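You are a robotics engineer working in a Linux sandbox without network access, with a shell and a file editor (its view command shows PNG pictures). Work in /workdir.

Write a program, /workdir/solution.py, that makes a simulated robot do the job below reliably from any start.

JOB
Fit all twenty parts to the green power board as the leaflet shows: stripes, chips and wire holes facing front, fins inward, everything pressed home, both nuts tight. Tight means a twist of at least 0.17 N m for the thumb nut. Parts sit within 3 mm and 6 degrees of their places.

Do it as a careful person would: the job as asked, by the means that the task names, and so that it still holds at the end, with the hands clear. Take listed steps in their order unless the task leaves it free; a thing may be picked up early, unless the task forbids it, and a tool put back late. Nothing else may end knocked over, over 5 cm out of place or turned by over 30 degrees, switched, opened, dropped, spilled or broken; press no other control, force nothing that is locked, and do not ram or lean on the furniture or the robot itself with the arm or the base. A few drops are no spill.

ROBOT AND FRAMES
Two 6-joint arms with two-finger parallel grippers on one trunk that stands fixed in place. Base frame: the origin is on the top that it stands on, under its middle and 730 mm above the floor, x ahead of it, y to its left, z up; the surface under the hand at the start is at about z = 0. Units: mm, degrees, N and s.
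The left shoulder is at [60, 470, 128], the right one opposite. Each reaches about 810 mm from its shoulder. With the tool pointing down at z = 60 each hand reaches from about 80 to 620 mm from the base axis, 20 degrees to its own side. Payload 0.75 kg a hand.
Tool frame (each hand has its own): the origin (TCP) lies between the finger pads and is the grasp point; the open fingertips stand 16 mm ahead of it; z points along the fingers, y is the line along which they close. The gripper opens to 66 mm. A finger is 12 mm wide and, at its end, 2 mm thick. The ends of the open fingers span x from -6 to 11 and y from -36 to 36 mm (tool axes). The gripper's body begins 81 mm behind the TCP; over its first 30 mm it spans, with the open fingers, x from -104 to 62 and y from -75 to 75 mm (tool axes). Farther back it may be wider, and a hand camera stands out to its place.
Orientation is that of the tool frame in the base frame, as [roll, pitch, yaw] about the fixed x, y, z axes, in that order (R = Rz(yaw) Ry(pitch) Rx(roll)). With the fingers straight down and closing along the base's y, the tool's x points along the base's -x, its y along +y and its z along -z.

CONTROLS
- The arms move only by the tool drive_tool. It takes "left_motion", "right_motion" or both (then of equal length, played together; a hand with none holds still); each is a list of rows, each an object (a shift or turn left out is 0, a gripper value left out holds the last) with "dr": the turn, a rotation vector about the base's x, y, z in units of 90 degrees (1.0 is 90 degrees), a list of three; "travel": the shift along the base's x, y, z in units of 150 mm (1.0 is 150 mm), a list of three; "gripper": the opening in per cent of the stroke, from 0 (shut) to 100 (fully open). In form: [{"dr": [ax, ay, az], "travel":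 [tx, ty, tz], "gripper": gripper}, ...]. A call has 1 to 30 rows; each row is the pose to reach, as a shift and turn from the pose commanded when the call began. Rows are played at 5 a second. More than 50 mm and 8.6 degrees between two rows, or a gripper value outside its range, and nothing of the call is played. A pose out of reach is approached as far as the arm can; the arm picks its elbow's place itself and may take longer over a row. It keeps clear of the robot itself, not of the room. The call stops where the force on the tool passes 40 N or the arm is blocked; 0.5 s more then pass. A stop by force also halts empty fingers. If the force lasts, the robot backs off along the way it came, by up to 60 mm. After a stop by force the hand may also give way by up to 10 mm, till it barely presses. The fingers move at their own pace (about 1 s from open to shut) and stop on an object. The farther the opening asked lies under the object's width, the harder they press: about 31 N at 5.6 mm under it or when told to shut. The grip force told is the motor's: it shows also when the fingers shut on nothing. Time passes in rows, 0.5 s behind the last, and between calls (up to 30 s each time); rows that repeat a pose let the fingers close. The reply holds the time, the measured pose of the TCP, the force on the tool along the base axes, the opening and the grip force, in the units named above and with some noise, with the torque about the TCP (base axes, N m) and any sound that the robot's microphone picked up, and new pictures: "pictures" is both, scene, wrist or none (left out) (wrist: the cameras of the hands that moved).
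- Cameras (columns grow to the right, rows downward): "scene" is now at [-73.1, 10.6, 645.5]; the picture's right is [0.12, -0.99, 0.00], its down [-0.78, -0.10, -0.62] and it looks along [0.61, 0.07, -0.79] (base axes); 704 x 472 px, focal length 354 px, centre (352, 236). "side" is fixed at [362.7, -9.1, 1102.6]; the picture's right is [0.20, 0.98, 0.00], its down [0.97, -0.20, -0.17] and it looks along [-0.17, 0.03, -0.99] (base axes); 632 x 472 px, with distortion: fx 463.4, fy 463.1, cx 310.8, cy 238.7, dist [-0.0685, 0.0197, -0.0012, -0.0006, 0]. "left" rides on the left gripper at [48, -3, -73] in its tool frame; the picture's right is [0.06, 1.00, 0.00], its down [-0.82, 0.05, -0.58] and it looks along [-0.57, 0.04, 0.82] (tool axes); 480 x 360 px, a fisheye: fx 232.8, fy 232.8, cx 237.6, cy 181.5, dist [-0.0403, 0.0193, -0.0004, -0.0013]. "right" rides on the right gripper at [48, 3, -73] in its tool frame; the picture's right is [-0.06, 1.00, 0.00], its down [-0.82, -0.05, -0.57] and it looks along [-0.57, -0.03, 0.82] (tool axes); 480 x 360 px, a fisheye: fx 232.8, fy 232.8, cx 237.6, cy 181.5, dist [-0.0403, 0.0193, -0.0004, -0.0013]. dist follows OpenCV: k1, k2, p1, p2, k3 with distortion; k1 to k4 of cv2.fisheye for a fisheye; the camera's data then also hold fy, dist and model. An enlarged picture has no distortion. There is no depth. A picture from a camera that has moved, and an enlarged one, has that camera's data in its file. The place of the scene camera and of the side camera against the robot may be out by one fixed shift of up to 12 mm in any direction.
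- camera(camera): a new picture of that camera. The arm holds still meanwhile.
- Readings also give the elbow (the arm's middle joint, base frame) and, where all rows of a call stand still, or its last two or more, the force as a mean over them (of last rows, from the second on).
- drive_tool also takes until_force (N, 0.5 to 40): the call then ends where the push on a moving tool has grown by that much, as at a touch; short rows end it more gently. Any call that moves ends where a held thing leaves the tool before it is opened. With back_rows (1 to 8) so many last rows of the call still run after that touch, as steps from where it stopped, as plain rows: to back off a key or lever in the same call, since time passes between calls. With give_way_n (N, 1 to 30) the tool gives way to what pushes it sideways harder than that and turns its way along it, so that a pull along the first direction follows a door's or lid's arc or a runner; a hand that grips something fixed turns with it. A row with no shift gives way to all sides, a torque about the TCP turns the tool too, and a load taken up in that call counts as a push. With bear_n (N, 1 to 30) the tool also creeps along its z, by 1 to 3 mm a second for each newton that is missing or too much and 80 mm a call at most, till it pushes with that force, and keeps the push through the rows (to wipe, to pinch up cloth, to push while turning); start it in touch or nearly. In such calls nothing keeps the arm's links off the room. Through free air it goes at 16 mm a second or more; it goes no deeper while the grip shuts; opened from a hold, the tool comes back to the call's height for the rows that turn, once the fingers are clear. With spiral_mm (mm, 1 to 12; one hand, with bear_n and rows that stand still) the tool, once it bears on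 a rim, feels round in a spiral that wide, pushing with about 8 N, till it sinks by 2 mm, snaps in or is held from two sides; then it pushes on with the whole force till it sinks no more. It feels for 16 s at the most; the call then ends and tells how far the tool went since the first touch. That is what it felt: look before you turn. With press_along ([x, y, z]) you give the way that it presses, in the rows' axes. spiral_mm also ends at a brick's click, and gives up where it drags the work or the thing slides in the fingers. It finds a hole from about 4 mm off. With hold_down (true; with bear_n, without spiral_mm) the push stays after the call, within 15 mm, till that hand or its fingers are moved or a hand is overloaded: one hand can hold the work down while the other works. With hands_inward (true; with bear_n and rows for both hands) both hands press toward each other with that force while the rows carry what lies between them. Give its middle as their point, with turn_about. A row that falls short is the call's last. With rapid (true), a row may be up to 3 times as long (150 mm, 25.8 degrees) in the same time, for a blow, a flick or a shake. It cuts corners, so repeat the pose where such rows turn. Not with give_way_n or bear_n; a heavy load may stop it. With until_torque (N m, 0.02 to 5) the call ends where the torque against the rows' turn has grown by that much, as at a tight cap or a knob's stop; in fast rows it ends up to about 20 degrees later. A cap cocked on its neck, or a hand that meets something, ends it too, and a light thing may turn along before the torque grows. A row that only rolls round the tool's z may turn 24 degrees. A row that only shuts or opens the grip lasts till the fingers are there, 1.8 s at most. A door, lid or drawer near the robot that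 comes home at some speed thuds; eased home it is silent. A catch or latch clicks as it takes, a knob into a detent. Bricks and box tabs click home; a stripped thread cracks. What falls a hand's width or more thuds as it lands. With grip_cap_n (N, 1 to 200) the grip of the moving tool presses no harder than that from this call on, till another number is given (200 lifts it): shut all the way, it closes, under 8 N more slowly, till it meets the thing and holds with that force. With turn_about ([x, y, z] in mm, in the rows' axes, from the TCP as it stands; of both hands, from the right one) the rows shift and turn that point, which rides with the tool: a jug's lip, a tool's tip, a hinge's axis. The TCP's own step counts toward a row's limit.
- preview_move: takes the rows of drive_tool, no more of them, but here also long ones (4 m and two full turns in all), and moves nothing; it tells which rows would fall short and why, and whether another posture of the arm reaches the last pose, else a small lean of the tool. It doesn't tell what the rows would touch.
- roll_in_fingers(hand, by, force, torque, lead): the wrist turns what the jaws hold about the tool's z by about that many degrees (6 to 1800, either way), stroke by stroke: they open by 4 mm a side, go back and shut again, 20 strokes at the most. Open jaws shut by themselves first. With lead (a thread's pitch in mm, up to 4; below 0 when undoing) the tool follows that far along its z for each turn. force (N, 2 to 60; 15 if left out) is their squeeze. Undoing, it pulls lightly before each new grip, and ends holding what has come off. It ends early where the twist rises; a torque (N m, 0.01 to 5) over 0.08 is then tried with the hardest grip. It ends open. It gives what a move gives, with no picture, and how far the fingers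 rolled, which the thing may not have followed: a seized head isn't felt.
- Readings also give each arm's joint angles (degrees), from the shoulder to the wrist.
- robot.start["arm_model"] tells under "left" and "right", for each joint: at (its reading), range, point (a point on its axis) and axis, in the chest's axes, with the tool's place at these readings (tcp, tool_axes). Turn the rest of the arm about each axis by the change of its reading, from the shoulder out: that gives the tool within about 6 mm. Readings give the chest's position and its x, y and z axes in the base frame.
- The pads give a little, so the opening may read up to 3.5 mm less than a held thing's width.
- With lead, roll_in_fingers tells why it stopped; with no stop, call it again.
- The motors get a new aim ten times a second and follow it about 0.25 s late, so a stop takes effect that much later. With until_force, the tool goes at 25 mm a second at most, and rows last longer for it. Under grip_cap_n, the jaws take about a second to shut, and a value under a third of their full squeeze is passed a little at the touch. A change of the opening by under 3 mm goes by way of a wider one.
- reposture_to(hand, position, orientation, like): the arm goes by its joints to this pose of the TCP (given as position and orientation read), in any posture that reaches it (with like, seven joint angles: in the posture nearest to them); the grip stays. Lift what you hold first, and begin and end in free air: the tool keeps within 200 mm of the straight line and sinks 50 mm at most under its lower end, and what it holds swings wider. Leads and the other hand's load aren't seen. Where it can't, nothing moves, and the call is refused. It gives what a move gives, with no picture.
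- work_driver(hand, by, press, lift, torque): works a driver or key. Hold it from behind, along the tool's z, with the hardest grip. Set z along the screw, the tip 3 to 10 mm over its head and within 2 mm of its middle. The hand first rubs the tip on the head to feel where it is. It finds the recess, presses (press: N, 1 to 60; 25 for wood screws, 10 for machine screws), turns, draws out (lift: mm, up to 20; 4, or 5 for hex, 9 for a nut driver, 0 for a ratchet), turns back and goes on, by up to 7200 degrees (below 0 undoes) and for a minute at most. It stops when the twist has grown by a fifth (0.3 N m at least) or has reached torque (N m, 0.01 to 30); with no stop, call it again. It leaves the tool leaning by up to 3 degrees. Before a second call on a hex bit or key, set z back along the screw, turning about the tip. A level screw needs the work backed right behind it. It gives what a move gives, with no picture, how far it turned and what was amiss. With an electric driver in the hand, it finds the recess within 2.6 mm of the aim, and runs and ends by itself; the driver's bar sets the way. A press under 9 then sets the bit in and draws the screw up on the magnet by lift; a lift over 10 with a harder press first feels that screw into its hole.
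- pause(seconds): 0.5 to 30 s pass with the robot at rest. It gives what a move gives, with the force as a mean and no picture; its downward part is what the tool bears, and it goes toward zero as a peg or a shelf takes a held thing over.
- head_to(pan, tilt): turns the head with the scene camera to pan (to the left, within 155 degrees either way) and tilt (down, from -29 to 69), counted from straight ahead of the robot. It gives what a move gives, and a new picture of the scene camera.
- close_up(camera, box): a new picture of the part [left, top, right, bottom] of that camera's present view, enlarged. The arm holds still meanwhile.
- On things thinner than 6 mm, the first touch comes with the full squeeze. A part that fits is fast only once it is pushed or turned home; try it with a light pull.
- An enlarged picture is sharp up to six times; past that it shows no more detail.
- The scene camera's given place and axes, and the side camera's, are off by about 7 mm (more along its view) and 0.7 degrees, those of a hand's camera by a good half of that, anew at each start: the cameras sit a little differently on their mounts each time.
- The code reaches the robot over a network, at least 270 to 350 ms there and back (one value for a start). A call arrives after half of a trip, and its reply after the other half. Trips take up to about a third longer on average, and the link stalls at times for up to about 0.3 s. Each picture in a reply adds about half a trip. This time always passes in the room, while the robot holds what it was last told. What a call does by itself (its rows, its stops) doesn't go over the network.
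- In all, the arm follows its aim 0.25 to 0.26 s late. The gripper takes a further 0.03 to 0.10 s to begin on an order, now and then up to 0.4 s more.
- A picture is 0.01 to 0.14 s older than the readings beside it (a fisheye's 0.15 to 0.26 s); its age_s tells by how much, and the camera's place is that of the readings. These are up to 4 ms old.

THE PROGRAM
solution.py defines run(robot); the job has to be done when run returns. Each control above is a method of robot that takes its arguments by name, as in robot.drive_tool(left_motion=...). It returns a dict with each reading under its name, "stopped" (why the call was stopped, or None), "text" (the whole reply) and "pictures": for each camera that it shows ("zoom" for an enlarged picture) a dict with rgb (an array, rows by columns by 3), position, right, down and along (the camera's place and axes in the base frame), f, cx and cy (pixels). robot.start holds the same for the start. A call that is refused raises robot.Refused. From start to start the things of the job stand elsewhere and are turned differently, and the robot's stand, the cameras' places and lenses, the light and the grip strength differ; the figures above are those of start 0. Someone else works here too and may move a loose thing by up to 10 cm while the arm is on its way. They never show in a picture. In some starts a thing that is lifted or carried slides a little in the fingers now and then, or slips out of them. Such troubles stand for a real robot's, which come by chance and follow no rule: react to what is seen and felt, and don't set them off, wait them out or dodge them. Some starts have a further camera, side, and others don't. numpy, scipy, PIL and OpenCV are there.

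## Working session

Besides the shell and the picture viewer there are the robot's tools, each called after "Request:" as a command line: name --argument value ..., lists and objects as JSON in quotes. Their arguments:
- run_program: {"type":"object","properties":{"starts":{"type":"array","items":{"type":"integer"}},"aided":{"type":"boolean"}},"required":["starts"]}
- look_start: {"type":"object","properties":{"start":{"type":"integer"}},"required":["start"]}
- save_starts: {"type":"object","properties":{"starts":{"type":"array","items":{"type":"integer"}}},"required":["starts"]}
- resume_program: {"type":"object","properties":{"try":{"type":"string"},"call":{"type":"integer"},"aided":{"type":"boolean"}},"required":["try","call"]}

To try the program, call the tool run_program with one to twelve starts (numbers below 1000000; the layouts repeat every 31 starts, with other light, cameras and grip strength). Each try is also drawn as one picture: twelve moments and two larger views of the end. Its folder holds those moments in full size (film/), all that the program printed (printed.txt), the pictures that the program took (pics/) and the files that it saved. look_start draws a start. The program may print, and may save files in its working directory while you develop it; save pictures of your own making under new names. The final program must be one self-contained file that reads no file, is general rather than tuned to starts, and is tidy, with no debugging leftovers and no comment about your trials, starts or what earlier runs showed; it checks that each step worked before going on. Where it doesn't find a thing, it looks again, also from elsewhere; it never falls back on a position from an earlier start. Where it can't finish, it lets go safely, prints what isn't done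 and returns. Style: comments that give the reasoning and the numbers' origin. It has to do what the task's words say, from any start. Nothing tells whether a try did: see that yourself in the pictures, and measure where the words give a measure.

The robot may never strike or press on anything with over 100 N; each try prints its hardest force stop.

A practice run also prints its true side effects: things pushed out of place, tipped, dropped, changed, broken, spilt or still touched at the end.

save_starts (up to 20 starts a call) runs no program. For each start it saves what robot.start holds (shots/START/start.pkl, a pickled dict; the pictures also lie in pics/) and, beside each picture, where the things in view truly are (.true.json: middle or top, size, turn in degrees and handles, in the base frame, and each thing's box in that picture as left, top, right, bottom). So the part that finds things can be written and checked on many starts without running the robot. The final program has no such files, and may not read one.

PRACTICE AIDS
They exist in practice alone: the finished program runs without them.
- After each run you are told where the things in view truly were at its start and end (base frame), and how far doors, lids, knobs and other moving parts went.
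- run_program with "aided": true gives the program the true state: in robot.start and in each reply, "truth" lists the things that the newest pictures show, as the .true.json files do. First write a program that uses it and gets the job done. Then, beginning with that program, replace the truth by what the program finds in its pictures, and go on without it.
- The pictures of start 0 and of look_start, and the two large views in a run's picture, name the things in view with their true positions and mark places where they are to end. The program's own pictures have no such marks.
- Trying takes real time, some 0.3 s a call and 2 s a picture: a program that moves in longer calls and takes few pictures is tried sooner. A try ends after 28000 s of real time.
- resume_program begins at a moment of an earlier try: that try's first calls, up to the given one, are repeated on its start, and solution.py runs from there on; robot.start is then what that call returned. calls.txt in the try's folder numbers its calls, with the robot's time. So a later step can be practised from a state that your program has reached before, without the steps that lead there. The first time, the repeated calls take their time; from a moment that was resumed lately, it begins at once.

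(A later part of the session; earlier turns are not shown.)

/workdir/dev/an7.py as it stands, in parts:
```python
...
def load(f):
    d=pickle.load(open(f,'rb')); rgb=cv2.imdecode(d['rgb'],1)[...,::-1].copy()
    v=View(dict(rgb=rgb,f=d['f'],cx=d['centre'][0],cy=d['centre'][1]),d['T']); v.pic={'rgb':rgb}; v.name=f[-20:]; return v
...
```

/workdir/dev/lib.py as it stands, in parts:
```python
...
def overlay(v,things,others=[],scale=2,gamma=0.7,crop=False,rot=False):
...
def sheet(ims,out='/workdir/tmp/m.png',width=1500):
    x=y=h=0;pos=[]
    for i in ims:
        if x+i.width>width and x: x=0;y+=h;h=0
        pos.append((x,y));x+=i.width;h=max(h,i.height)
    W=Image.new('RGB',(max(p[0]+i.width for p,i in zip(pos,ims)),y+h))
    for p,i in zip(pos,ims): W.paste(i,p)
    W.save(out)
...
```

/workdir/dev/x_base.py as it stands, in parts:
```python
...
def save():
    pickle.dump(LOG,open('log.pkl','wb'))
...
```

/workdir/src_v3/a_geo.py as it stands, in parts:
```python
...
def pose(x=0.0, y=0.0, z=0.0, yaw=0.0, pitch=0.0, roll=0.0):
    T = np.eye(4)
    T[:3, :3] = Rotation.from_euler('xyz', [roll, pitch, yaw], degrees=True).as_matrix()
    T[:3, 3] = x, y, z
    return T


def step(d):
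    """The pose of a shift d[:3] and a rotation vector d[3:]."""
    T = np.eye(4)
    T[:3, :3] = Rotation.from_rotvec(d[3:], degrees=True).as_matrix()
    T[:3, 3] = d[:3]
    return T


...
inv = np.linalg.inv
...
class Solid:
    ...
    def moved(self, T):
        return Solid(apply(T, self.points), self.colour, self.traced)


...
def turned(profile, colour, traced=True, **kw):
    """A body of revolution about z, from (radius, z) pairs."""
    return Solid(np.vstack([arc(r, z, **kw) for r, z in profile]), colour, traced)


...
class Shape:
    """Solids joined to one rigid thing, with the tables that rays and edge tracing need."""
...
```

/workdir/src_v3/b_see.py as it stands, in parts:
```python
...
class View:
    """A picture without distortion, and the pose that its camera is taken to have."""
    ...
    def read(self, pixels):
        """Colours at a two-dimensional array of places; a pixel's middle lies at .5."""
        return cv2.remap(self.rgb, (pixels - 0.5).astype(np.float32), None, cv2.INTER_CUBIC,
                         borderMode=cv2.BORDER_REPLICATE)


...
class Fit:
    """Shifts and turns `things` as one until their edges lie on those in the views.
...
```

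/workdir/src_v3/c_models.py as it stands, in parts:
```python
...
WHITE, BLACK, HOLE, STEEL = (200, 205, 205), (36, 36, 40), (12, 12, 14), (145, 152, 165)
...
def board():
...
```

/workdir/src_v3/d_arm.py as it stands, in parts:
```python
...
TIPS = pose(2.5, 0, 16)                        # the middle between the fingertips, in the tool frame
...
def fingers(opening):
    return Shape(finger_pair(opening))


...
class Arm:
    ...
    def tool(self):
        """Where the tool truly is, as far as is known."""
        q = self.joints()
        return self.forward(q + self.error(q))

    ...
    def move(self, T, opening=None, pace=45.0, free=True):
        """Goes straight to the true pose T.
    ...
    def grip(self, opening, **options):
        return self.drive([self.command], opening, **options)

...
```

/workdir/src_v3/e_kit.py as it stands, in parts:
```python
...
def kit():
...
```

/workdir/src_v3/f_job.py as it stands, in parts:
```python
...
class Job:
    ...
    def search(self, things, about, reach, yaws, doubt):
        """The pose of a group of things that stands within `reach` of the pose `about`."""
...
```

```bash
cd /workdir; cat src/z_dbg.py exp/full.py build.py dev/lg.sh dev/res.py dev/show.py; cat dev/params.json | head -c 3500; ls dev exp runs
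```

```text
import pickle as _pk, time as _tm
from PIL import Image as _Im, ImageDraw as _Dr
np.set_printoptions(precision=2, suppress=True, linewidth=200)
class DBG:
    data = []; n = 0; pics = 0; t = 0.0; save = True; log = open('log.txt', 'w')
def note(*a):
    print(DBG.n, '%.0fs' % DBG.t, *a, file=DBG.log, flush=True)
def dbg_call(name, kw, r):
    DBG.n += 1; DBG.t = r.get('time_s', DBG.t)
    if name in ('close_up', 'camera', 'head_to', 'preview_move'): return
    h = kw.get('hand') or ('left' if 'left_motion' in kw else 'right')
    opts = {k: v for k, v in kw.items() if not k.endswith('_motion')}
    note('  ', name[:5], h[0], len(kw.get(h + '_motion', [])), opts or '', r[h + '_position'], 'F', r[h + '_force'], 'o', r[h + '_opening'], r[h + '_gripper_force'], r['stopped'] or '', *[f'{k}={v}' for k, v in r.items() if not k.startswith(('left_', 'right_', 'chest', 'head', 'text', 'time_s', 'stopped', 'pictures')) and 'joints allow' not in k], *([r[h + '_mean force']] if h + '_mean force' in r and 'bear_n' in kw else []))
def dbg_fit(tag, fit, view, extra=''):
    note('  fit', tag, 'q%.2f' % fit.quality, fit.count, fit.step, extra if len(extra) else '', '+-', fit.error)
    if DBG.save:
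        _pk.dump(dict(T=view.T, f=view.f, centre=view.centre, traces=[(t.pixels.astype(np.float32)) for t in getattr(fit, 'traces', [])], borne=getattr(fit, 'borne', None), rgb=cv2.imencode('.jpg', view.raw[..., ::-1], [1, 93])[1]), open(f'f{DBG.n:04d}_{tag}.pkl', 'wb'))
def dbg_state(tag, obj):
    link = obj.link; robot = link.robot; link.robot = None; pics = link.reading.get('pictures'); rd = link.reading
    link.reading = {k: v for k, v in rd.items() if k != 'pictures'}
    try: _pk.dump(obj.dump(), open(f's{DBG.n:04d}_{tag}.state', 'wb'))
    finally: link.robot = robot; link.reading = rd
IDS = {(386, 355): 0, (288, 387): 1, (282, 310): 2, (288, 304): 3, (327, 318): 4, (336, 382): 5, (301, 290): 6, (281, 311): 7, (311, 281): 8, (306, 285): 9, (326, 477): 10, (300, 292): 11}
def start_id(robot):
    p = robot.start['left_position']; k = min(IDS, key=lambda k: abs(k[0] - p[0]) + abs(k[1] - p[1])); return IDS[k]
_armlog = open('arm.txt', 'w')
def dbg_arm(arm, tag=0):
    q = arm.joints(); J = arm.forward(q, True)[1]; w = np.r_[arm.get('force'), arm.get('ft_torque')]
    tau = np.degrees(J[:3].T @ w[:3]) / 1000 + J[3:].T @ w[3:]
    print(DBG.n, int(arm.side == 'left'), tag, *np.r_[arm.commanded(), q, tau, w].round(3), file=_armlog, flush=True)
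def run(robot):
    import traceback
    job = Job(robot)
    job.survey()
    seen, side = set(), None
    for k, part in enumerate(job.parts):
        arm = job.arms[part.side]
        if side and side != part.side:
            job.park(job.arms[side])
        side = part.side
        dbg_state(f'before{k}', job)
        try:
            if side not in seen:
                job.first_bearings(arm); seen.add(side)
            job.pick(part)
            job.bring(part)
            job.insert(part)
            if part.stop:
                job.screw(part)
            job.let_go(part)
            job.inspect(part)
        except Trouble as e:
            note('TROUBLE', part.name, e); print('TROUBLE', DBG.n, part.name, e)
            job.link.call('camera', camera='scene'); job.link.call('camera', camera=side)
            job.rise(arm)
            if arm.get('opening') > 0.3 and arm.get('gripper_force') > 5:
                arm.move(pose(170, 60 if side == 'left' else -60, 130) @ DOWN); arm.move(pose(170, 60 if side == 'left' else -60, 50) @ DOWN); arm.grip(60)
            arm.held, part.state = None, 'lost'
    job.park(job.arms[side])
    job.link.call('camera', camera='scene')
"""build.py [main file] [state file]: writes solution.py (dev build keeps #DBG lines)."""
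import sys, re, json, pickle, base64, zlib, os
PV=json.load(open('/workdir/dev/params.json'))
def bake(s):
    def f(m):
        v=PV.get(m.group(1),float(m.group(2))); v=round(v,2); return str(int(v)) if v==int(v) else str(v)
    return re.sub(r"P\('([\w.]+)', (-?[\d.]+)\)",f,s)
main=sys.argv[1]
parts=[open(f'/workdir/src/{n}.py').read() for n in ('a_geo','b_see','c_models','d_arm','e_kit','f_job','z_dbg')]
s=bake('\n\n'.join(parts))
if len(sys.argv)>2:
    s+='''

def restore(robot):
    import base64, zlib
    d = _pk.loads(zlib.decompress(base64.b64decode(%r)))
    job = Job.__new__(Job); job.link = Link(robot); job.parts = kit(); job.board = Shape(board())
    job.mats = {'left': Shape(mat(125, 122.5)), 'right': Shape(mat(100, 110))}
    job.__dict__.update(d['rest']); job.arms = {}; DBG.n = d['n']
    for p, st in zip(job.parts, d['parts']): p.T, p.state = st[:2]
    for side, v in d['arms'].items():
        a = job.arms[side] = Arm.__new__(Arm); a.__dict__.update(v); a.link = job.link
        if 'sag' not in v: a.sag, a.sags, a.heard, a.adrift = USUAL_SAG, [], '', False
        h = d['held'][side]; a.held = h and (job.parts[h[0]].shape, h[1])
        if h: job.parts[h[0]].planned = inv(h[1])
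    return job
''' % base64.b64encode(zlib.compress(open(sys.argv[2],'rb').read())).decode()
s+='\n\n'+open(main).read()
open('/workdir/solution.py','w').write(s)
compile(s,'solution.py','exec')
#!/bin/bash
# lg.sh run from to [grep -v pattern]
awk -v a=${2:-0} -v b=${3:-99999} '$1>=a && $1<=b' /workdir/runs/$1/log.txt | grep -v "${4:-  drive }" | sed -E 's/ \+- \[.*//; s/\[ +/[/g; s/ +\]/]/g; s/  +/ /g; s/([0-9]\.[0-9])[0-9]/\1/g; s/\. / /g; s/\.\]/]/g; s/ q0\.([0-9]) / q.\1 /' | cut -c1-${W:-150}
import sys,re,glob,os
import numpy as np
run=sys.argv[1]
rows={}
for d in sorted(glob.glob(f'/workdir/runs/{run}_start*'),key=lambda s:int(s.split('start')[-1])):
    s=int(d.split('start')[-1])
    if not os.path.exists(d+'/log.txt'): continue
    for l in open(d+'/log.txt'):
        m=re.match(r'(\d+) \d+s RESULT (.*) q([\d.]+) \[(.*)\]',l)
        if m:
            v=np.array(m.group(4).split(),float); q=float(m.group(3))
            bad=q<0.55 or np.hypot(*v[:2])>1.3 or abs(v[2])>1 or np.abs(v[3:]).max()>2.5
            rows.setdefault(m.group(2),[]).append((s,m.group(1),q,v,bad))
for k,r in rows.items():
    ok=[x for x in r if not x[4]]
    print(k,len(ok),'q%.2f-%.2f'%(min(x[2] for x in ok),max(x[2] for x in ok)) if ok else '', 'mean',np.mean([x[3] for x in ok],0).round(1) if ok else '','sd',np.std([x[3] for x in ok],0).round(1) if ok else '')
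    for x in r:
        if x[4]: print('     s%d n%s q%.2f'%x[:3],x[3].round(1))
import sys,pickle,cv2,numpy as np,os
from PIL import Image,ImageDraw
def im(f,scale=1,gamma=.7,marks=True):
    d=pickle.load(open(f,'rb'));rgb=cv2.imdecode(d['rgb'],1)[...,::-1]
    I=Image.fromarray((255*(rgb/255)**gamma).astype(np.uint8)).resize((int(rgb.shape[1]*scale),int(rgb.shape[0]*scale)),Image.BICUBIC);D=ImageDraw.Draw(I)
    if marks and d['traces'] and d['borne'] is not None:
        for p,k in zip(np.vstack(d['traces'])*scale,d['borne']): D.rectangle([p[0]-.9,p[1]-.9,p[0]+.3,p[1]+.3],fill=(0,255,255) if k else (255,0,0))
    if rgb.shape[0]==rgb.shape[1]: I=I.rotate(180)
    ImageDraw.Draw(I).text((2,2),os.path.basename(f)[:-4],fill=(255,255,0));return I
if __name__=='__main__':
    import glob
    from lib import sheet
    run=sys.argv[1];sc=float(sys.argv[2])
    sheet([im(f,sc,marks=not os.environ.get('RAW')) for n in sys.argv[3:] for f in sorted(glob.glob(f'/workdir/runs/{run}/f{int(n):04d}_*.pkl'))[-1:]],width=int(os.environ.get('W',1500)))
{
"at.barx": 93.056,
"at.bary": 49.971,
"at.bluex": -10.439,
"at.bluey": 72.262,
"at.cap1x": -97.782,
"at.cap1y": 96.141,
"at.cap2x": -97.729,
"at.cap2y": 32.269,
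"at.cap3x": -97.762,
"at.cap3y": -31.442,
"at.cap4x": -97.844,
"at.cap4y": -95.26,
"at.chkx": 66.081,
"at.chky": -52.034,
"at.fanx": 93.015,
"at.fany": -71.014,
"at.film1x": -36.807,
"at.film1y": 94.637,
"at.film2x": -36.807,
"at.film2y": 25.531,
"at.fusex": -78.061,
"at.fusey": 77.089,
"at.fusez": 12.0,
"at.hs1x": 21.205,
"at.hs1y": 65.504,
"at.hs2x": 21.325,
"at.hs2y": -65.452,
"at.lTx": 66.071,
"at.lTy": 35.972,
"at.nut1x": -36.75,
"at.nut1y": -38.948,
"at.nut2x": -36.735,
"at.nut2y": -98.946,
"at.redx": -14.342,
"at.redy": -12.213,
"at.relayx": -78.01,
"at.relayy": -81.047,
"at.sTx": -11.968,
"at.sTy": -84.539,
"at.termx": -78.09,
"at.termy": -3.951,
"bar.h": 9.0,
"bar.hr": 3.0,
"bar.hy": 30.0,
"blue.c0": -6.256,
"blue.c1": 14.092,
"blue.cz0": 17.504,
"blue.cz1": 25.696,
"blue.h": 36.33,
"blue.y": 25.809,
"cap.b": 1.2,
"cap.d": 11.0,
"cap.h": 44.5,
"cap.r": 15.0,
"cap.s": 27.5,
"cap.s0": 3.0,
"card.cx": -4.06,
"card.t": 0.872,
"chk.a": 2.689,
"chk.b": 1.896,
"chk.bb": 0.6,
"chk.bh": 3.919,
"chk.bx": 10.92,
"chk.by": 17.962,
"chk.cr": 16.3,
"chk.cw": 7.5,
"chk.i": 6.994,
"chk.r": 17.985,
"chk.t": 0.6,
"chk.w": 8.879,
"chk.z": 21.905,
"cl.h": 12.0,
"cl.s0": 20.1,
"cl.s1": 22.0,
"cl.sh": 10.0,
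"cl.sx": 2.9,
"cl.x": -82.0,
"cl.x0": 5.4,
"cl.x1": 7.4,
"cl.y": -64.0,
"cl.y0": 11.7,
"cl.y1": 17.3,
"cl.z": 4.0,
"f.far": -2.65,
"f.fx": -16.417,
"f.near": 7.888,
"f.nx": 15.3,
"f.ny": 3.629,
"f.oy": 19.673,
"fan.h": 50.0,
"fan.hub": 9.0,
"fan.w": 7.5,
"film.h": 25.0,
"fuse.c": 10.5,
"fuse.l": 19.0,
"fuse.r": 5.15,
"fuse.t": 4.8,
"g.b": 0.0,
"g.h": 17.4,
"g.x": 50.0,
"g.x0": 19.2,
"g.x1": 25.7,
"g.x2": 28.7,
"g.y": 125.0,
"g.y0": 8.2,
"g.y1": 11.0,
"hs.back": 12.0,
"hs.front": -12.0,
"hs.h": 41.6,
"hs.t0": 14.0,
"hs.t1": 30.0,
"hs.tx": 17.0,
"hs.tz0": 12.0,
"hs.tz1": 33.8,
"hs.y": 45.0,
"lT.b": 1.0,
"lT.bb": 0.6,
"lT.bh": 5.012,
"lT.bx": 22.028,
"lT.by": 21.527,
"lT.c0": 8.819,
"lT.c1": 38.942,
"lT.cb": 5.0,
"lT.cx": 20.725,
"lT.cy": 17.879,
"lT.h": 44.05,
"lT.tx": 7.007,
"lT.ty": 27.11,
"lT.x": 10.669,
"lT.y": 27.107,
"lT.z": 4.865,
"mat.Lx": 125.035,
"mat.Ly": 122.526,
"mat.Rx": 100.05,
"mat.Ry": 110.045,
"mat.z": -10.197,
"nut.h": 15.8,
"nut.hole": 2.9,
"nut.r": 11.5,
"nut.z": 5.5,
"pcb.capa": 127.0,
"pcb.capr": 15.8,
"pcb.cx": 11.8,
"pcb.cy": 18.8,
"pcb.fx": 8.3,
"pcb.fy": 16.8,
"pcb.hole": 1.35,
"pcb.hx": 12.8,
"pcb.hy": 45.8,
"pcb.line": 0.4,
"pcb.lx": 22.8,
"pcb.ly": 27.8,
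"pcb.ring": 3.0,
"pcb.rx": 10.8,
"pcb.ry": 15.8,
"pcb.sx": 13.3,
"pcb.sy": 14.3,
"pcb.x": 100.0,
"pcb.y": 140.0,
"post.h": 39.0,
"post.r": 4.2,
"post.s": 2.5,
"post.top": 62.5,
"post.x": 50.0,
"post.y0": 30.0,
"post.y1": 90.0,
"red.c0": -4.864,
"red.c1": 10.841,
"red.cz0": 17.301,
"red.cz1": 25.48,
"red.h": 36.314,
"red.y": 19.823,
"relay.b": 1.0,
"relay.h": 22.0,
"relay.x": 10.0,
"relay.y": 15.0,
"s.h": 10.0,
"s.hx": 5.0,
"s.wx": 3.7,
"s.wy": 4.5,
"sT.b": 1.0,
"sT.bb": 0.6,
"sT.bh": 4.925,
"sT.bx": 12.45,
"sT.by": 10.732,
"sT.c0": 8.815,
"sT.c1": 19.851,
"sT.cb": 2.466,
"sT.cx": 11.736,
"sT.cy": 8.937,
"sT.h": 25.074,
"sT.tx": 3.752,
"sT.ty": 13.533,
"sT.x": 6.084,
"sT.y": 13.706,
"sT.z": 4.981,
"sb.hy": 26.0,
"sb.x": -14.0,
"sb.y": -100.0,
"sr.hy": 20.0,
"sr.x": -47.0,
"sr.y": -94.0,
"st.h": 10.0,
"st.hx": 7.5,
"st.hy": 13.0,
"st.wx": 3.2,
"st.wy": 3.2,
"st.x": -80.0,
"st.y": -118.0,
"term.b": 0.8,
"term.h"dev:
an1.py
an2.py
an3.py
an4.py
an5.py
an6.py
an7.py
f_board.py
f_board2.py
f_board3.py
f_fing.py
f_mat.py
f_mat2.py
f_mat3.py
hold.py
ids.txt
kin0.py
layout.py
lg.sh
lib.py
params.json
plot.py
reach.py
res.py
show.py
snap.py
spi.py
vis0.py
x13.py
x_base.py
x_leaf.py

exp:
e1.py
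e10.py
e11.py
e12.py
e13.py
e14.py
e2.py
e3.py
e4.py
e5.py
e6.py
e7.py
e8.py
e9.py
full.py

runs:
002_start1
003_start1
004_start1
005_start1
006_start1
006_start2
007_start1
007_start10
007_start2
007_start3
007_start5
007_start7
008_start10
008_start2
008_start5
009_start1
009_start2
010_start1
010_start2
010_start3
011_start1
011_start3
012_start1
013_start1
013_start3
013_start5
013_start7
014_start1
015_start7
016_start7
017_start7
018_start1
018_start7
019_start1
019_start7
020_start7
021_start7
022_start7
023_start7
024_start0
024_start1
024_start10
024_start11
024_start2
024_start3
024_start4
024_start5
024_start6
024_start7
024_start8
024_start9
025_start0
025_start1
025_start2
025_start3
025_start4
025_start5
025_start7
025_start9
026_start2
027_start2
```

View /workdir/start0/pics/000_scene.png

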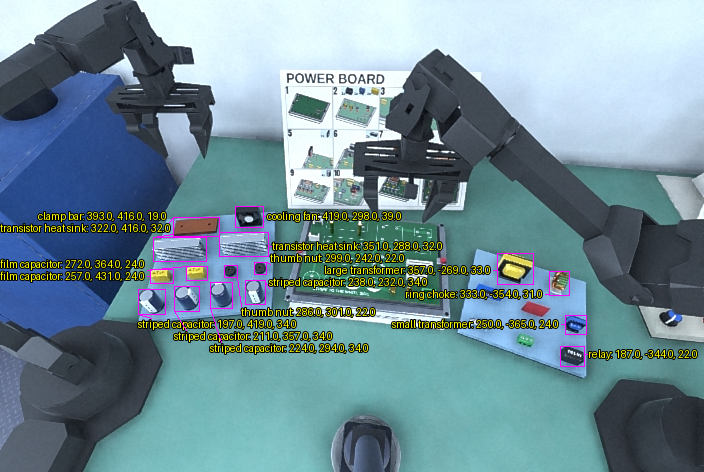

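```bash
cd /workdir; for s in 1 0; do echo == $s; a=$(grep -n "GRIP fuse" runs/024_start$s/log.txt | head -1 | cut -d: -f2 | cut -d' ' -f1); b=$(grep "RESULT fuse" runs/024_start$s/log.txt | cut -d' ' -f1); W=190 dev/lg.sh 024_start$s $a $b "moved\|fit bear"; done
```

```text
== 1
204 337s fit part q1.0 74 [-0.4 -0.5 0.8 0.2 -1.2 -0.2] 
204 337s RESULT terminal block q1.0 [-0.4 -0.5 0.8 0.2 -1.2 -0.2]
204 337s GRIP fuse (90, 0, np.float64(4.8), 66)
205 340s drive r 4 [277.4, -52.3, 129.1] F [-0.9, 0.3, -3.2] o 32.0 0.1 
206 345s drive r 19 [297.5, -181.5, 126.9] F [4.7, 6.9, 1.3] o 23.8 0.2 
207 346s drive r 4 [301.1, -184.7, 72.5] F [-0.7, 1.8, 3.6] o 23.8 0.0 
208 346s fit part q1.0 22 [0.0 0.0 0 0 0 0.0] 
209 349s drive r 4 [298.9, -183.0, 47.9] F [0.7, 0.5, 3.6] o 23.8 0.1 
210 349s fit part q1.0 23 [0.0 0.0 -0 0 -0 -0.1] 
211 351s drive r 2 [298.8, -183.3, 40.7] F [0.8, 1.1, 2.7] o 23.8 0.0 
212 352s drive r 1 [298.5, -183.8, 38.9] F [-0.6, -1.7, 1.8] o 8.8 33.1 
212 352s shut [-0.3 0 1.2 0 -0.0 0] width 9.6 8.8
213 354s drive r 6 [296.0, -183.8, 61.5] F [-1.0, -0.2, -5.1] o 8.8 33.6 
214 356s drive r 5 [293.5, -182.1, 132.1] F [0.7, 0.5, -5.0] o 8.8 33.1 
215 359s drive r 8 [277.7, 6.7, 126.4] F [-5.6, -10.8, -3.5] o 8.8 33.0 
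216 360s drive r 4 [279.4, 8.8, 73.4] F [1.6, 1.2, 1.8] o 8.8 33.1 
218 360s fit part q.6 61 [-2.8 -0.4 3.8 0.0 -0.0 -0.1] 
218 360s hold [-2.5 -0.4 2.6 0.0 -0.0 -0.1]
219 363s drive r 3 [277.2, 5.4, 62.8] F [6.1, 10.8, 0.3] o 8.8 32.9 
221 363s fit part q.6 66 [-0.3 -0.0 0.4 0.0 0.1 0.1] 
221 363s hold [-2.8 -0.4 3.0 0.0 0.1 -0.0]
222 366s drive r 2 [275.4, 4.0, 57.9] F [5.6, 10.7, -0.3] o 8.8 32.9 
223 368s drive r 3 [275.4, 3.8, 51.2] F [-0.5, -2.3, 2.1] o 8.8 33.0 
223 368s sink [-0.2 -0.3 2.5 0.3 -0.1 0.1] [-0.5 -2.3 2.1]
224 369s drive r 2 [275.1, 3.5, 49.9] F [-2.6, -5.0, 0.9] o 8.8 32.9 
224 369s sink [-0.6 -0.7 1.2 0.2 -0 0.0] [-2.6 -5 0.9]
225 370s drive r 2 [276.0, 4.4, 50.0] F [-4.6, -10.4, -1.1] o 8.8 33.0 
225 370s sink [0.3 0.2 1.4 0.3 -0.2 0.0] [-4.6 -10.4 -1.1]
226 373s drive r 6 [276.2, 4.2, 47.8] F [4.6, 10.5, 13.8] o 8.8 33.0 
226 373s pressed 15 [0.5 0.0 -0.7 0.3 -0.3 0.1] [4.9 11.5 13.5] 
227 375s drive r 6 [276.2, 3.6, 45.6] F [6.6, 13.5, 18.1] o 8.8 33.3 
227 375s pressed 22.5 [0.6 -0.4 -2.9 0.4 -0.6 0.1] [5.9 13.8 18.2] 
228 377s drive r 6 [276.2, 2.7, 44.1] F [5.4, 13.2, 23.0] o 8.8 33.2 
228 377s pressed 30 [0.7 -1.3 -4.3 0.3 -0.9 0.3] [6.6 13.4 22.5] 
229 380s drive r 12 [275.7, 1.9, 44.4] F [-1.4, -2.2, -0.4] o 8.8 33.0 
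230 380s fit part q.6 67 [-0.5 0.0 -2.5 -0.0 -1.0 -0.1] 
230 380s hold [-3.4 -0.3 0.4 0.0 -0.9 -0.2]
230 380s SEATED [0.1 -1.6 -1.4 1.3 -0.9 0.3] 
231 382s drive r 1 [275.5, 1.9, 44.0] F [3.3, 5.7, 1.2] o 17.7 0.1 
232 384s drive r 4 [274.4, 1.9, 66.2] F [-0.7, -0.2, -4.9] o 17.7 0.1 
233 384s fit part q.9 21 [-0.3 0.5 1.7 0.0 0.0 0.3] 
233 384s RESULT fuse q.9 [-0.3 0.5 1.7 0.0 0.0 0.3]
233 384s GRIP ring choke (90, 8, np.float64(22.9), 54)
== 0
204 288s fit part q1.0 82 [-0.3 -0.6 0.8 0.6 -0.3 -0.3] 
204 288s RESULT terminal block q1.0 [-0.3 -0.6 0.8 0.6 -0.3 -0.3]
204 288s GRIP fuse (90, 0, np.float64(4.8), 81)
205 290s drive r 4 [285.7, -100.1, 130.6] F [0.0, -0.7, -4.6] o 31.9 0.1 
206 294s drive r 15 [233.9, -188.6, 128.6] F [4.7, 7.5, 1.4] o 23.9 0.1 
207 296s drive r 4 [233.4, -187.8, 73.8] F [0.3, 2.2, 3.1] o 23.9 0.0 
208 296s fit part q1.0 21 [0.0 0.4 0.0 -0 -0 0.0] 
209 298s drive r 4 [233.9, -186.0, 48.3] F [0.3, 2.4, 4.5] o 23.9 0.0 
210 298s fit part q.8 28 [0.0 -0.0 0.0 0 -0 -0.0] 
211 300s drive r 3 [232.7, -187.4, 38.6] F [-0.5, 2.6, 3.8] o 23.9 0.1 
212 302s drive r 1 [232.4, -187.6, 37.7] F [1.3, 2.9, 6.4] o 8.8 31.1 
212 302s shut [1.1 -0 1.1 0 -0.0 0] width 9.6 8.8
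213 304s drive r 6 [232.3, -189.0, 58.9] F [-0.7, 0.2, -6.2] o 8.8 30.4 
214 306s drive r 5 [232.8, -191.7, 129.1] F [0.4, 0.2, -5.3] o 8.8 30.8 
215 308s drive r 7 [281.8, -40.7, 127.6] F [-4.9, -9.9, -3.2] o 8.8 31.2 
216 310s drive r 4 [279.5, -39.6, 74.3] F [1.5, 1.3, 2.5] o 8.8 30.7 
218 310s fit part q.5 67 [-0.2 -0.3 0.8 -0.0 -0.5 -1.8] 
218 310s hold [-1.3 -0.3 -0.2 -0.0 -0.5 -1.8]
219 312s drive r 3 [280.8, -39.0, 61.4] F [1.8, 1.9, 3.0] o 8.8 30.4 
221 312s fit part q.4 92 [0.5 0.2 -0.7 -0 0.1 1.6] 
221 312s hold [-0.8 -0.0 -0.9 -0.0 -0.4 -0.2]
222 314s drive r 2 [278.5, -39.1, 55.4] F [0.7, 2.3, 1.6] o 8.8 31.1 
223 316s drive r 2 [280.4, -38.4, 52.6] F [-0.4, -0.2, 1.8] o 8.8 31.5 
224 317s drive r 2 [278.7, -38.7, 53.1] F [-1.7, -2.6, -3.9] o 8.8 30.5 
225 318s drive r 2 [280.0, -39.0, 53.2] F [2.8, 6.5, -1.9] o 8.8 31.1 
226 320s drive r 3 [279.7, -39.8, 48.3] F [1.1, 1.6, 5.9] o 8.8 30.6 
226 320s sink [0.3 -0.9 4.8 0.0 -0.0 -0.0] [1.1 1.6 5.9]
227 321s drive r 3 [279.4, -39.5, 46.4] F [1.4, 2.4, 11.3] o 8.8 31.2 
227 321s sink [0.1 -0.6 2.9 0.3 -0.2 -0.0] [1.4 2.4 11.3]
228 323s drive r 3 [279.5, -39.4, 46.2] F [-4.0, -10.6, 3.9] o 8.8 31.0 
228 323s sink [0.2 -0.5 2.7 0.3 -0.2 -0.0] [-4 -10.6 3.9]
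229 324s drive r 5 [279.3, -39.8, 44.5] F [4.8, 7.9, 8.9] o 8.8 31.4 heard=snap
229 324s pressed 15 [0.0 -0.9 1.0 0.3 -0.1 -0.1] [6.0 7.9 9.3] snap
230 327s drive r 6 [279.4, -40.0, 44.2] F [5.5, 9.5, 5.8] o 8.8 31.2 
231 327s fit part q.5 76 [-0.1 -0.3 0.0 -0.0 0.2 -1.7] 
231 327s hold [-0.9 -0.3 -0.9 -0.1 -0.2 -1.9]
231 327s SEATED [0.4 -1.0 0.6 0.2 -0.0 1.4] snap
232 328s drive r 1 [277.8, -41.0, 42.5] F [3.5, 5.2, 1.1] o 17.9 0.1 
233 330s drive r 4 [277.1, -42.7, 59.9] F [-0.2, -1.0, -4.7] o 17.9 0.1 
234 330s fit part q.9 24 [-0.0 -0.1 0.7 0.0 0.0 -0.0] 
234 330s RESULT fuse q.9 [-0.0 -0.1 0.7 0.0 0.0 -0.0]
234 330s GRIP ring choke (90, 0, np.float64(23.3), 57)
```

```bash
cd /workdir/dev; RAW=1 W=1500 python show.py 024_start1 0.75 210 218 221 230 233; cp ../tmp/m.png ../tmp/m1.png; RAW=1 W=1500 python show.py 024_start0 0.75 210 218 221 231 234; python - <<E
from PIL import Image
a=Image.open('/workdir/tmp/m1.png');b=Image.open('/workdir/tmp/m.png');print(a.size,b.size)
c=Image.new('RGB',(max(a.width,b.width),a.height+b.height));c.paste(a,(0,0));c.paste(b,(0,a.height));c.save('/workdir/tmp/m.png')
E
```

```text
(1440, 720) (1440, 720)
```

View /workdir/tmp/m.png

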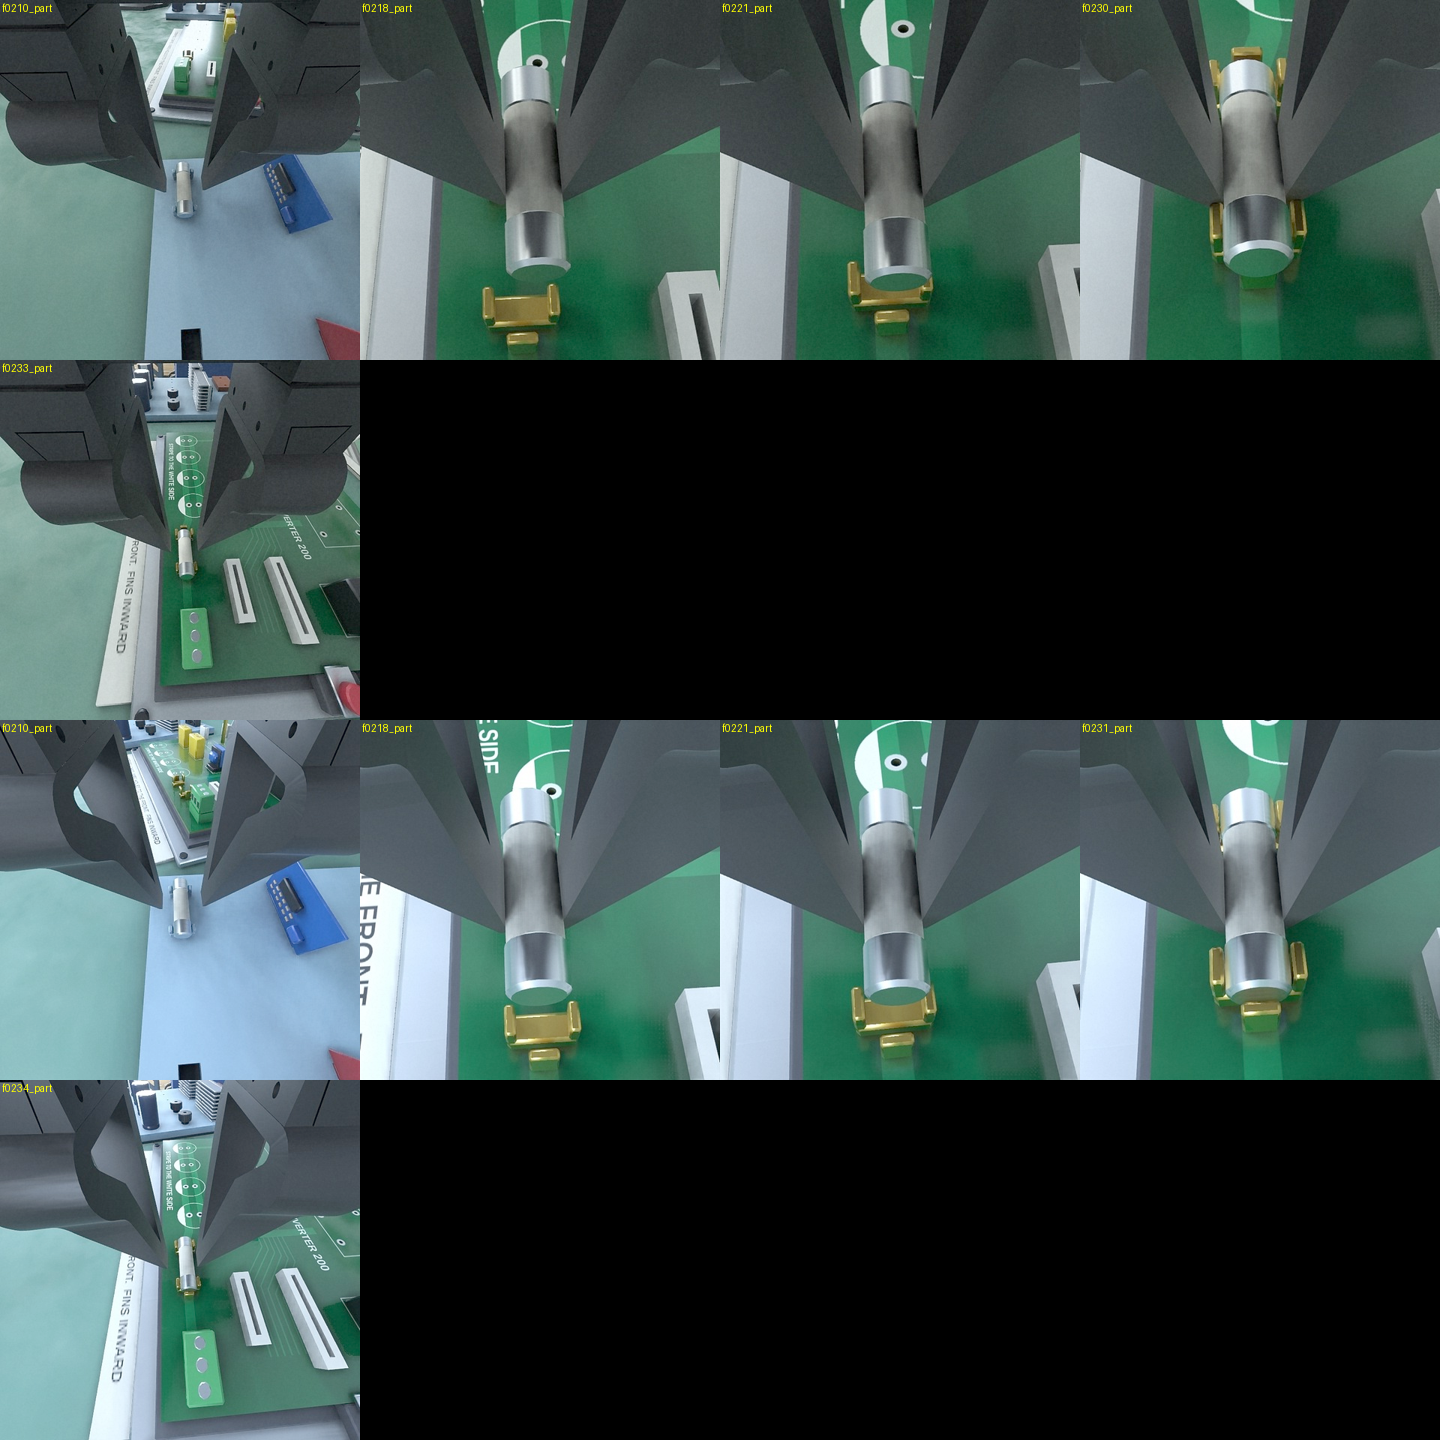

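```bash
cd /workdir; cat dev/hold.py; python dev/hold.py 024 | cut -c1-170 | head -90; cat dev/lib.py | head -80
```

```text
import sys,re,glob,os
import numpy as np
run=sys.argv[1]; rows={}
f=lambda x:np.array(re.search(r'\[([^\]]*)\]',x).group(1).split(),float)
for d in sorted(glob.glob(f'/workdir/runs/{run}_start*'),key=lambda s:int(s.split('start')[-1])):
    s=int(d.split('start')[-1]); name=''; st=0
    for l in open(d+'/log.txt'):
        m=re.search(r'GRIP (.*) \((.*)\)',l)
        if m: name=m.group(1); st=1; tag=re.sub(r'np\.float64','',m.group(2)); shut=None
        if '  shut ' in l: shut=f(l); o=float(l.split()[-1])
        if '  hold ' in l and st==1 and shut is not None: st=2; rows.setdefault(name,[]).append((s,f(l)-shut,o,tag))
for k,r in rows.items():
    A=np.array([x[1] for x in r]); print(f'{k:22s}','med',np.median(A,0).round(1),'z:',' '.join('%.1f'%v for v in A[:,2]),'| grips',set(x[3].split(', (')[0] for x in r))
relay                  med [-0.5 -0.1  1.7  0.1 -0.8  0.1] z: 6.1 0.7 0.1 3.5 -1.6 8.6 -1.5 2.2 7.7 1.7 0.7 | grips {'0, -8', '0, 0', '90, 0'}
small transformer      med [-0.1 -0.1 -0.1 -0.1  0.4 -0. ] z: -3.5 1.2 3.3 -1.5 1.7 -1.5 -0.2 -0.4 -0.1 -2.1 0.1 0.5 | grips {'0, 22', '0, 0', '0, 8'}
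right film capacitor   med [-0.1  0.   0.6  0.   0.4 -0.1] z: 0.3 0.8 -0.6 0.2 5.0 1.0 1.5 -1.2 2.1 0.8 0.4 0.2 | grips {'0, 0'}
left film capacitor    med [-1.3  0.  -0.   0.1  0.1  0.1] z: -0.6 -3.6 -0.4 -0.2 0.8 0.2 0.5 5.3 0.2 -0.2 0.4 -1.5 | grips {'0, 0'}
terminal block         med [-0.1 -0.1 -0.6 -0.   0.1 -0.1] z: -0.7 1.8 -0.4 2.4 1.6 -0.5 -1.3 -1.4 1.8 -3.1 -1.4 -1.4 | grips {'0, 0'}
fuse                   med [-0.7 -0.1 -1.1 -0.   0.2 -0.2] z: -1.4 1.3 -0.9 -0.2 -1.0 -1.3 3.0 -3.5 1.8 -3.0 -1.1 -4.1 | grips {'90, 0'}
ring choke             med [-0.2 -0.1 -1.9 -0.3  0.  -0. ] z: 0.3 -2.9 0.7 -3.9 0.3 -5.0 -1.6 -1.9 -2.3 -2.3 -0.4 | grips {'90, 8', '90, 0'}
large transformer      med [-1.  -0.  -0.2 -0.1  0.4  0. ] z: -1.5 1.3 -0.4 -0.2 -0.4 -3.0 -1.9 0.0 0.2 3.5 0.3 | grips {'90, 8', '90, 0', '90, 15', '90, 22'}
fan                    med [-0.5  0.  -1.9  0.2  0.1 -0. ] z: 0.6 0.9 -3.5 -1.5 3.3 -3.2 -2.3 -3.0 -0.8 -2.4 -0.6 -4.2 | grips {'0, 0'}
rear heat sink         med [ 0.7 -0.3 -1.7  1.   0.4 -0.1] z: 1.7 -1.3 -2.6 -0.8 -2.7 -1.7 -0.7 -1.6 -2.6 -1.9 -0.7 -3.2 | grips {'270, 0'}
front heat sink        med [ 0.   0.2 -1.6 -0.6  0.   0. ] z: -3.2 -3.2 -1.3 -1.5 -1.6 -1.7 -2.3 -0.6 -0.7 -1.9 4.4 -4.6 | grips {'90, 0'}
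right thumb nut        med [-0.3  0.  -1.3  0.1  0.5  0. ] z: -4.6 -1.8 -2.0 -0.6 -1.2 -1.9 -0.8 0.3 -2.2 -1.5 -1.2 -0.7 | grips {'315, 0'}
left thumb nut         med [-0.2  0.  -1.1  0.1  0.2  0. ] z: -0.8 -1.1 -2.3 -1.2 -2.9 -3.1 0.6 -0.4 -2.1 -0.5 -0.5 | grips {'315, 0'}
striped capacitor 1    med [ 0.  -0.1 -1.3 -0.1 -0.5  0.1] z: -3.4 -0.9 -1.3 -0.5 -2.8 -1.4 0.4 -2.9 -1.5 -1.9 0.1 -0.4 | grips {'270, 0'}
striped capacitor 2    med [-0.2 -0.  -1.6  0.1 -0.2  0.3] z: -0.2 -2.3 -0.7 -3.7 -1.4 1.5 -0.0 -2.8 -1.2 -1.9 -1.9 -2.2 | grips {'270, 0', '90, 0'}
striped capacitor 3    med [-0.  -0.1 -0.9  0.3 -0.2  0.5] z: -1.1 -1.6 -1.9 -1.1 7.4 -0.9 -2.5 0.1 -0.9 -0.2 -0.5 -0.4 | grips {'270, 0'}
striped capacitor 4    med [ 0.  -0.1 -0.5  0.2 -0.4  0. ] z: -0.4 -0.7 0.0 0.2 2.6 0.9 -0.8 0.3 -0.7 -0.9 -2.6 -1.0 | grips {'270, 0', '270, -8', '300, -15', '30, -15', 
red card               med [-0.1 -0.  -0.5  0.  -0.4 -0. ] z: 0.5 -1.8 -4.1 -0.9 0.1 -0.5 0.3 -3.0 -0.6 0.4 2.5 -0.4 | grips {'270, 0', '90, 0'}
blue card              med [ 0.3 -0.  -1.2  0.5  0.7 -0.2] z: -1.2 0.1 -2.2 -4.7 -0.8 -0.7 -2.3 0.5 -4.1 -0.3 -1.3 | grips {'90, 0'}
clamp bar              med [-0.5  0.  -2.4  0.1  0.1 -0. ] z: -2.0 -2.8 2.7 -3.5 -3.0 2.9 -0.6 -3.2 -2.4 -3.0 1.1 | grips {'270, 0'}
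import json, os, sys, pickle, glob
import numpy as np
from PIL import Image, ImageDraw
PF='/workdir/dev/params.json'
PV=json.load(open(PF)) if os.path.exists(PF) else {}
USED={}
def P(n,d):
    USED[n]=d
    return PV.get(n,d)
for _f in ('a_geo','b_see','c_models'):
    exec(compile(open(f'/workdir/src/{_f}.py').read(),f'/workdir/src/{_f}.py','exec'))
np.set_printoptions(precision=2,suppress=True,linewidth=160)
def saveP(): json.dump({k:round(float(v),3) for k,v in PV.items()},open(PF,'w'),indent=0,sort_keys=True)
def pic(path):
    path=path.replace('.png','')
    c=json.load(open(path+'.json')); c['rgb']=np.array(Image.open(path+'.png').convert('RGB'))
    return c
def view(path,T=None):
    c=pic(path); v=View(c,camera_pose(c) if T is None else T); v.name=os.path.basename(path); v.pic=c; return v
def overlay(v,things,others=[],scale=2,gamma=0.7,crop=False,rot=False):
    t=Trace(v,things,others,spacing=3,most=5000)
    im=Image.fromarray((255*(v.pic['rgb']/255)**gamma).astype(np.uint8)).resize(tuple(int(x) for x in v.size*scale),Image.BICUBIC)
    d=ImageDraw.Draw(im)
    if len(t.points):
        o,w=t.measure(5); ok=(w*(np.abs(o)<1.2)).max(1)>0.25
        for p,k in zip(t.pixels*scale,ok): d.rectangle([p[0]-.9,p[1]-.9,p[0]+.4,p[1]+.4],fill=(0,255,255) if k else (255,0,0))
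        if crop:
            a=t.pixels.min(0)*scale-25;b=t.pixels.max(0)*scale+25; im=im.crop((*a.astype(int),*b.astype(int)))
    if rot: im=im.rotate(180)
    ImageDraw.Draw(im).text((2,2),v.name,fill=(255,255,0))
    return im
def sheet(ims,out='/workdir/tmp/m.png',width=1500):
    x=y=h=0;pos=[]
    for i in ims:
        if x+i.width>width and x: x=0;y+=h;h=0
        pos.append((x,y));x+=i.width;h=max(h,i.height)
    W=Image.new('RGB',(max(p[0]+i.width for p,i in zip(pos,ims)),y+h))
    for p,i in zip(pos,ims): W.paste(i,p)
    W.save(out)
def bundle(obs,free,iters=(6,4,3,2,1.5,1,1,.8,.8),psig=1.5,verbose=True):
    """obs: dicts(view, make (-> solids, world frame), others, group (shared camera step), sigma, pivot)."""
    groups=[]
    for o in obs:
        if o['group'] not in groups: groups.append(o['group'])
    G=len(groups); n=len(free); acc={g:np.zeros(6) for g in groups}
    p0=np.array([PV.get(k,USED[k]) for k in free],float)
    for k,v in zip(free,p0): PV[k]=v
    for blur in iters:
        cache={}
        for o in obs:
            m=o['make']
            if m not in cache:
                sh=Shape(m()); D=[]
                for k in free:
                    PV[k]+=.01; D.append((np.vstack([s.points for s in m()])-sh.points)/.01); PV[k]-=.01
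                cache[m]=(sh,np.array(D).reshape(n,-1,3))
        rows=[];offs=[];wts=[]
        for o in obs:
            sh,D=cache[o['make']]; v=o['view']; T=o.get('T',np.eye(4))
            t=Trace(v,[(sh,T)],o.get('others',[]),most=o.get('most',1500))
            if len(t.points)<10: continue
            J=np.zeros((len(t.points),6*G+n)); g=groups.index(o['group'])
            J[:,6*g:6*g+6]=t.slopes(o['pivot'])
            e=t.source[0][t.edge]
            for j in range(n):
                d=(D[j][e[:,0]]*(1-t.share[:,None])+D[j][e[:,1]]*t.share[:,None])@T[:3,:3].T
                J[:,6*G+j]=((v.project(t.points+.01*d)-t.pixels)*t.normals).sum(1)/.01
            sc=o.get('scale',1)
            a,b=t.measure(int(max(5,4*max(iters))),folds=blur<.9);rows.append(J/sc);offs.append(a/sc);wts.append(b)
        J=np.vstack(rows);a=np.vstack(offs);b=np.vstack(wts)
        sig=np.r_[np.concatenate([next(o['sigma'] for o in obs if o['group']==g) for g in groups]),np.full(n,psig)]
        cen=-np.r_[np.concatenate([acc[g] for g in groups]),np.array([PV[k] for k in free])-p0]
        x=np.zeros(len(sig))
        for _ in range(8):
            gap=a-(J@x)[:,None]; pull=b*np.exp(-.5*(gap/blur)**2); tot=pull.sum(1)+.15
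            H=(J*(.3*pull.sum(1)/tot/blur**2)[:,None]).T@J+np.diag(sig**-2.)
            x=x+np.linalg.solve(H,J.T@(.3*(pull*gap).sum(1)/tot/blur**2)-(x-cen)/sig**2)
        for o in obs:
            g=groups.index(o['group']); M=o['pivot']@step(x[6*g:6*g+6])@inv(o['pivot']); o['view'].T=inv(M)@o['view'].T
        for i,g in enumerate(groups): acc[g]+=x[6*i:6*i+6]
```

```bash
cd /workdir; cat > dev/off.py <<'E'
"""Offline access to saved fits of a run."""
from lib import *
import re
for _f in ('d_arm','e_kit'):
    exec(compile(open(f'/workdir/src/{_f}.py').read(),f'/workdir/src/{_f}.py','exec'))
def saved(f):
    d=pickle.load(open(f,'rb')); rgb=cv2.imdecode(d['rgb'],1)[...,::-1].copy()
    p=dict(rgb=rgb,f=d['f'],cx=d['centre'][0],cy=d['centre'][1]); v=View(p,d['T']); v.pic=p; v.name=f.split('runs/')[-1][:-4]; return v
def state(run,k):
    return pickle.load(open(glob.glob(f'/workdir/runs/{run}/s*_before{k}.state')[0],'rb'))
def vec(l): return np.array(re.search(r'\[([^\]]*)\]',l).group(1).split(),float)
def section(run,name):
    out=[];on=False
    for l in open(f'/workdir/runs/{run}/log.txt'):
        if ' GRIP ' in l: on=name in l
        if on: out.append(l)
    return out
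E
cat > dev/x_fuse.py <<'E'
from off import *
def model(traced,c):
    r,end,cap=5.15,19,10.5
    caps=[turned([(r,k*cap),(r,k*(end-c)),(r-c,k*end)],STEEL,traced=traced) for k in (-1,1)]
    tube=turned([(4.8,-cap),(4.8,cap)],(200,195,175))
    return Shape([s.moved(pose(roll=90)) for s in (tube,*caps)])
ims=[]
for s in range(12):
    run=f'024_start{s}'; st=state(run,5); L=section(run,'fuse'); mount=st['arms']['right']['mount']
    shut=vec([l for l in L if ' shut ' in l][0]); ns=[int(l.split()[0]) for l in L if '  hold ' in l][:2]
    part=kit()[5]; grip=part.grip(90,0); held=inv(grip@TIPS@step(shut)@inv(TIPS))
    row=f's{s} '
    for sh in (model(False,.6),model(True,.6),model(True,1.0)):
        for n in ns:
            v=saved(f'/workdir/runs/{run}/f{n:04d}_part.pkl'); tool=v.T@inv(mount)
            fit=Fit([v],[(sh,tool@held)],[(Shape(board()),st['rest']['board_T']),(fingers(9),tool)],tool@TIPS,[1.5,.8,3,1.5,3,1.5])
            row+=' | q%.2f %4.1f %4.1f %4.1f'%(fit.quality,*fit.step[[0,2,4]])
        if s in (0,1,6,8): ims.append(overlay(v,[(sh,fit.move@tool@held)],[(fingers(9),tool)],scale=1,rot=True))
    print(row)
sheet(ims)
E
cd dev; python x_fuse.py
```

```text
s0  | q0.61 -0.3  0.9 -0.4 | q0.52 -2.3  3.6 -0.1 | q0.61 -0.4  1.2 -0.9 | q0.60 -0.4  1.3 -0.8 | q0.61  0.1  0.3 -0.9 | q0.64 -0.0  0.5 -0.9
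s1  | q0.59 -1.9  2.3 -2.0 | q0.49 -0.0 -0.3 -0.1 | q0.59 -0.8  1.0 -1.1 | q0.61 -0.4  0.4  0.9 | q0.59 -0.4  0.1 -1.0 | q0.66 -0.4  0.2 -1.0
s2  | q0.43  0.3  0.1  0.1 | q0.43  0.4 -0.0 -0.3 | q0.60 -0.5  1.5 -1.0 | q0.64 -0.3  1.1  0.6 | q0.62 -0.2  0.8 -1.1 | q0.67 -0.2  0.8 -1.1
s3  | q0.63  0.3  0.5  0.1 | q0.52  0.0  0.9  0.4 | q0.75 -0.8  2.3 -1.0 | q0.72 -0.8  2.3 -0.6 | q0.73 -0.4  1.4 -0.8 | q0.71 -0.3  1.3 -0.5
s4  | q0.47  0.2 -0.1  0.9 | q0.46  0.4 -0.5 -0.1 | q0.58 -0.6  1.2 -0.8 | q0.67 -0.6  1.0 -0.8 | q0.65 -0.2  0.3 -0.6 | q0.67 -0.2  0.3 -0.9
s5  | q0.48  0.3 -0.0  0.2 | q0.48  0.1  0.3  0.3 | q0.62 -0.6  1.4 -0.9 | q0.61 -0.6  1.5 -0.6 | q0.61 -0.2  0.7 -0.8 | q0.65 -0.3  0.7 -0.6
s6  | q0.52 -2.4  3.8  0.5 | q0.59 -2.2  3.7  1.6 | q0.60 -0.4  0.9 -0.9 | q0.61 -0.3  0.8 -0.8 | q0.64 -0.1  0.1 -1.0 | q0.62 -0.1  0.0 -1.0
s7  | q0.51 -0.2  0.6 -0.3 | q0.65 -1.2  1.8 -1.9 | q0.58 -0.7  1.6 -0.9 | q0.64 -0.8  1.7 -1.0 | q0.58 -0.2  0.6 -0.9 | q0.64 -0.4  0.8 -1.1
s8  | q0.64 -2.1  2.7  1.3 | q0.62 -2.3  3.0 -0.1 | q0.56 -0.8  0.9 -0.9 | q0.60 -0.8  0.9 -0.9 | q0.64 -0.4  0.0 -0.8 | q0.62 -0.4  0.1 -0.9
s9  | q0.48  0.3 -0.3  0.2 | q0.67 -2.0  2.8  2.9 | q0.58 -0.6  1.1 -1.1 | q0.61 -0.8  1.3 -1.3 | q0.59 -0.3  0.3 -1.2 | q0.65 -0.3  0.5 -1.1
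s10  | q0.62 -2.0  4.0  0.7 | q0.66  0.6  0.5  0.1 | q0.59  0.9  0.3  0.3 | q0.58  0.5  0.7  0.7 | q0.59  0.5  0.5 -1.1 | q0.61 -2.7  4.8 -5.9
s11  | q0.62  0.2  0.9  0.5 | q0.50 -0.9  2.6  1.5 | q0.63 -0.6  2.1 -1.0 | q0.67 -0.7  2.2 -1.1 | q0.62 -0.2  1.3 -0.9 | q0.66 -0.3  1.4 -1.0
```

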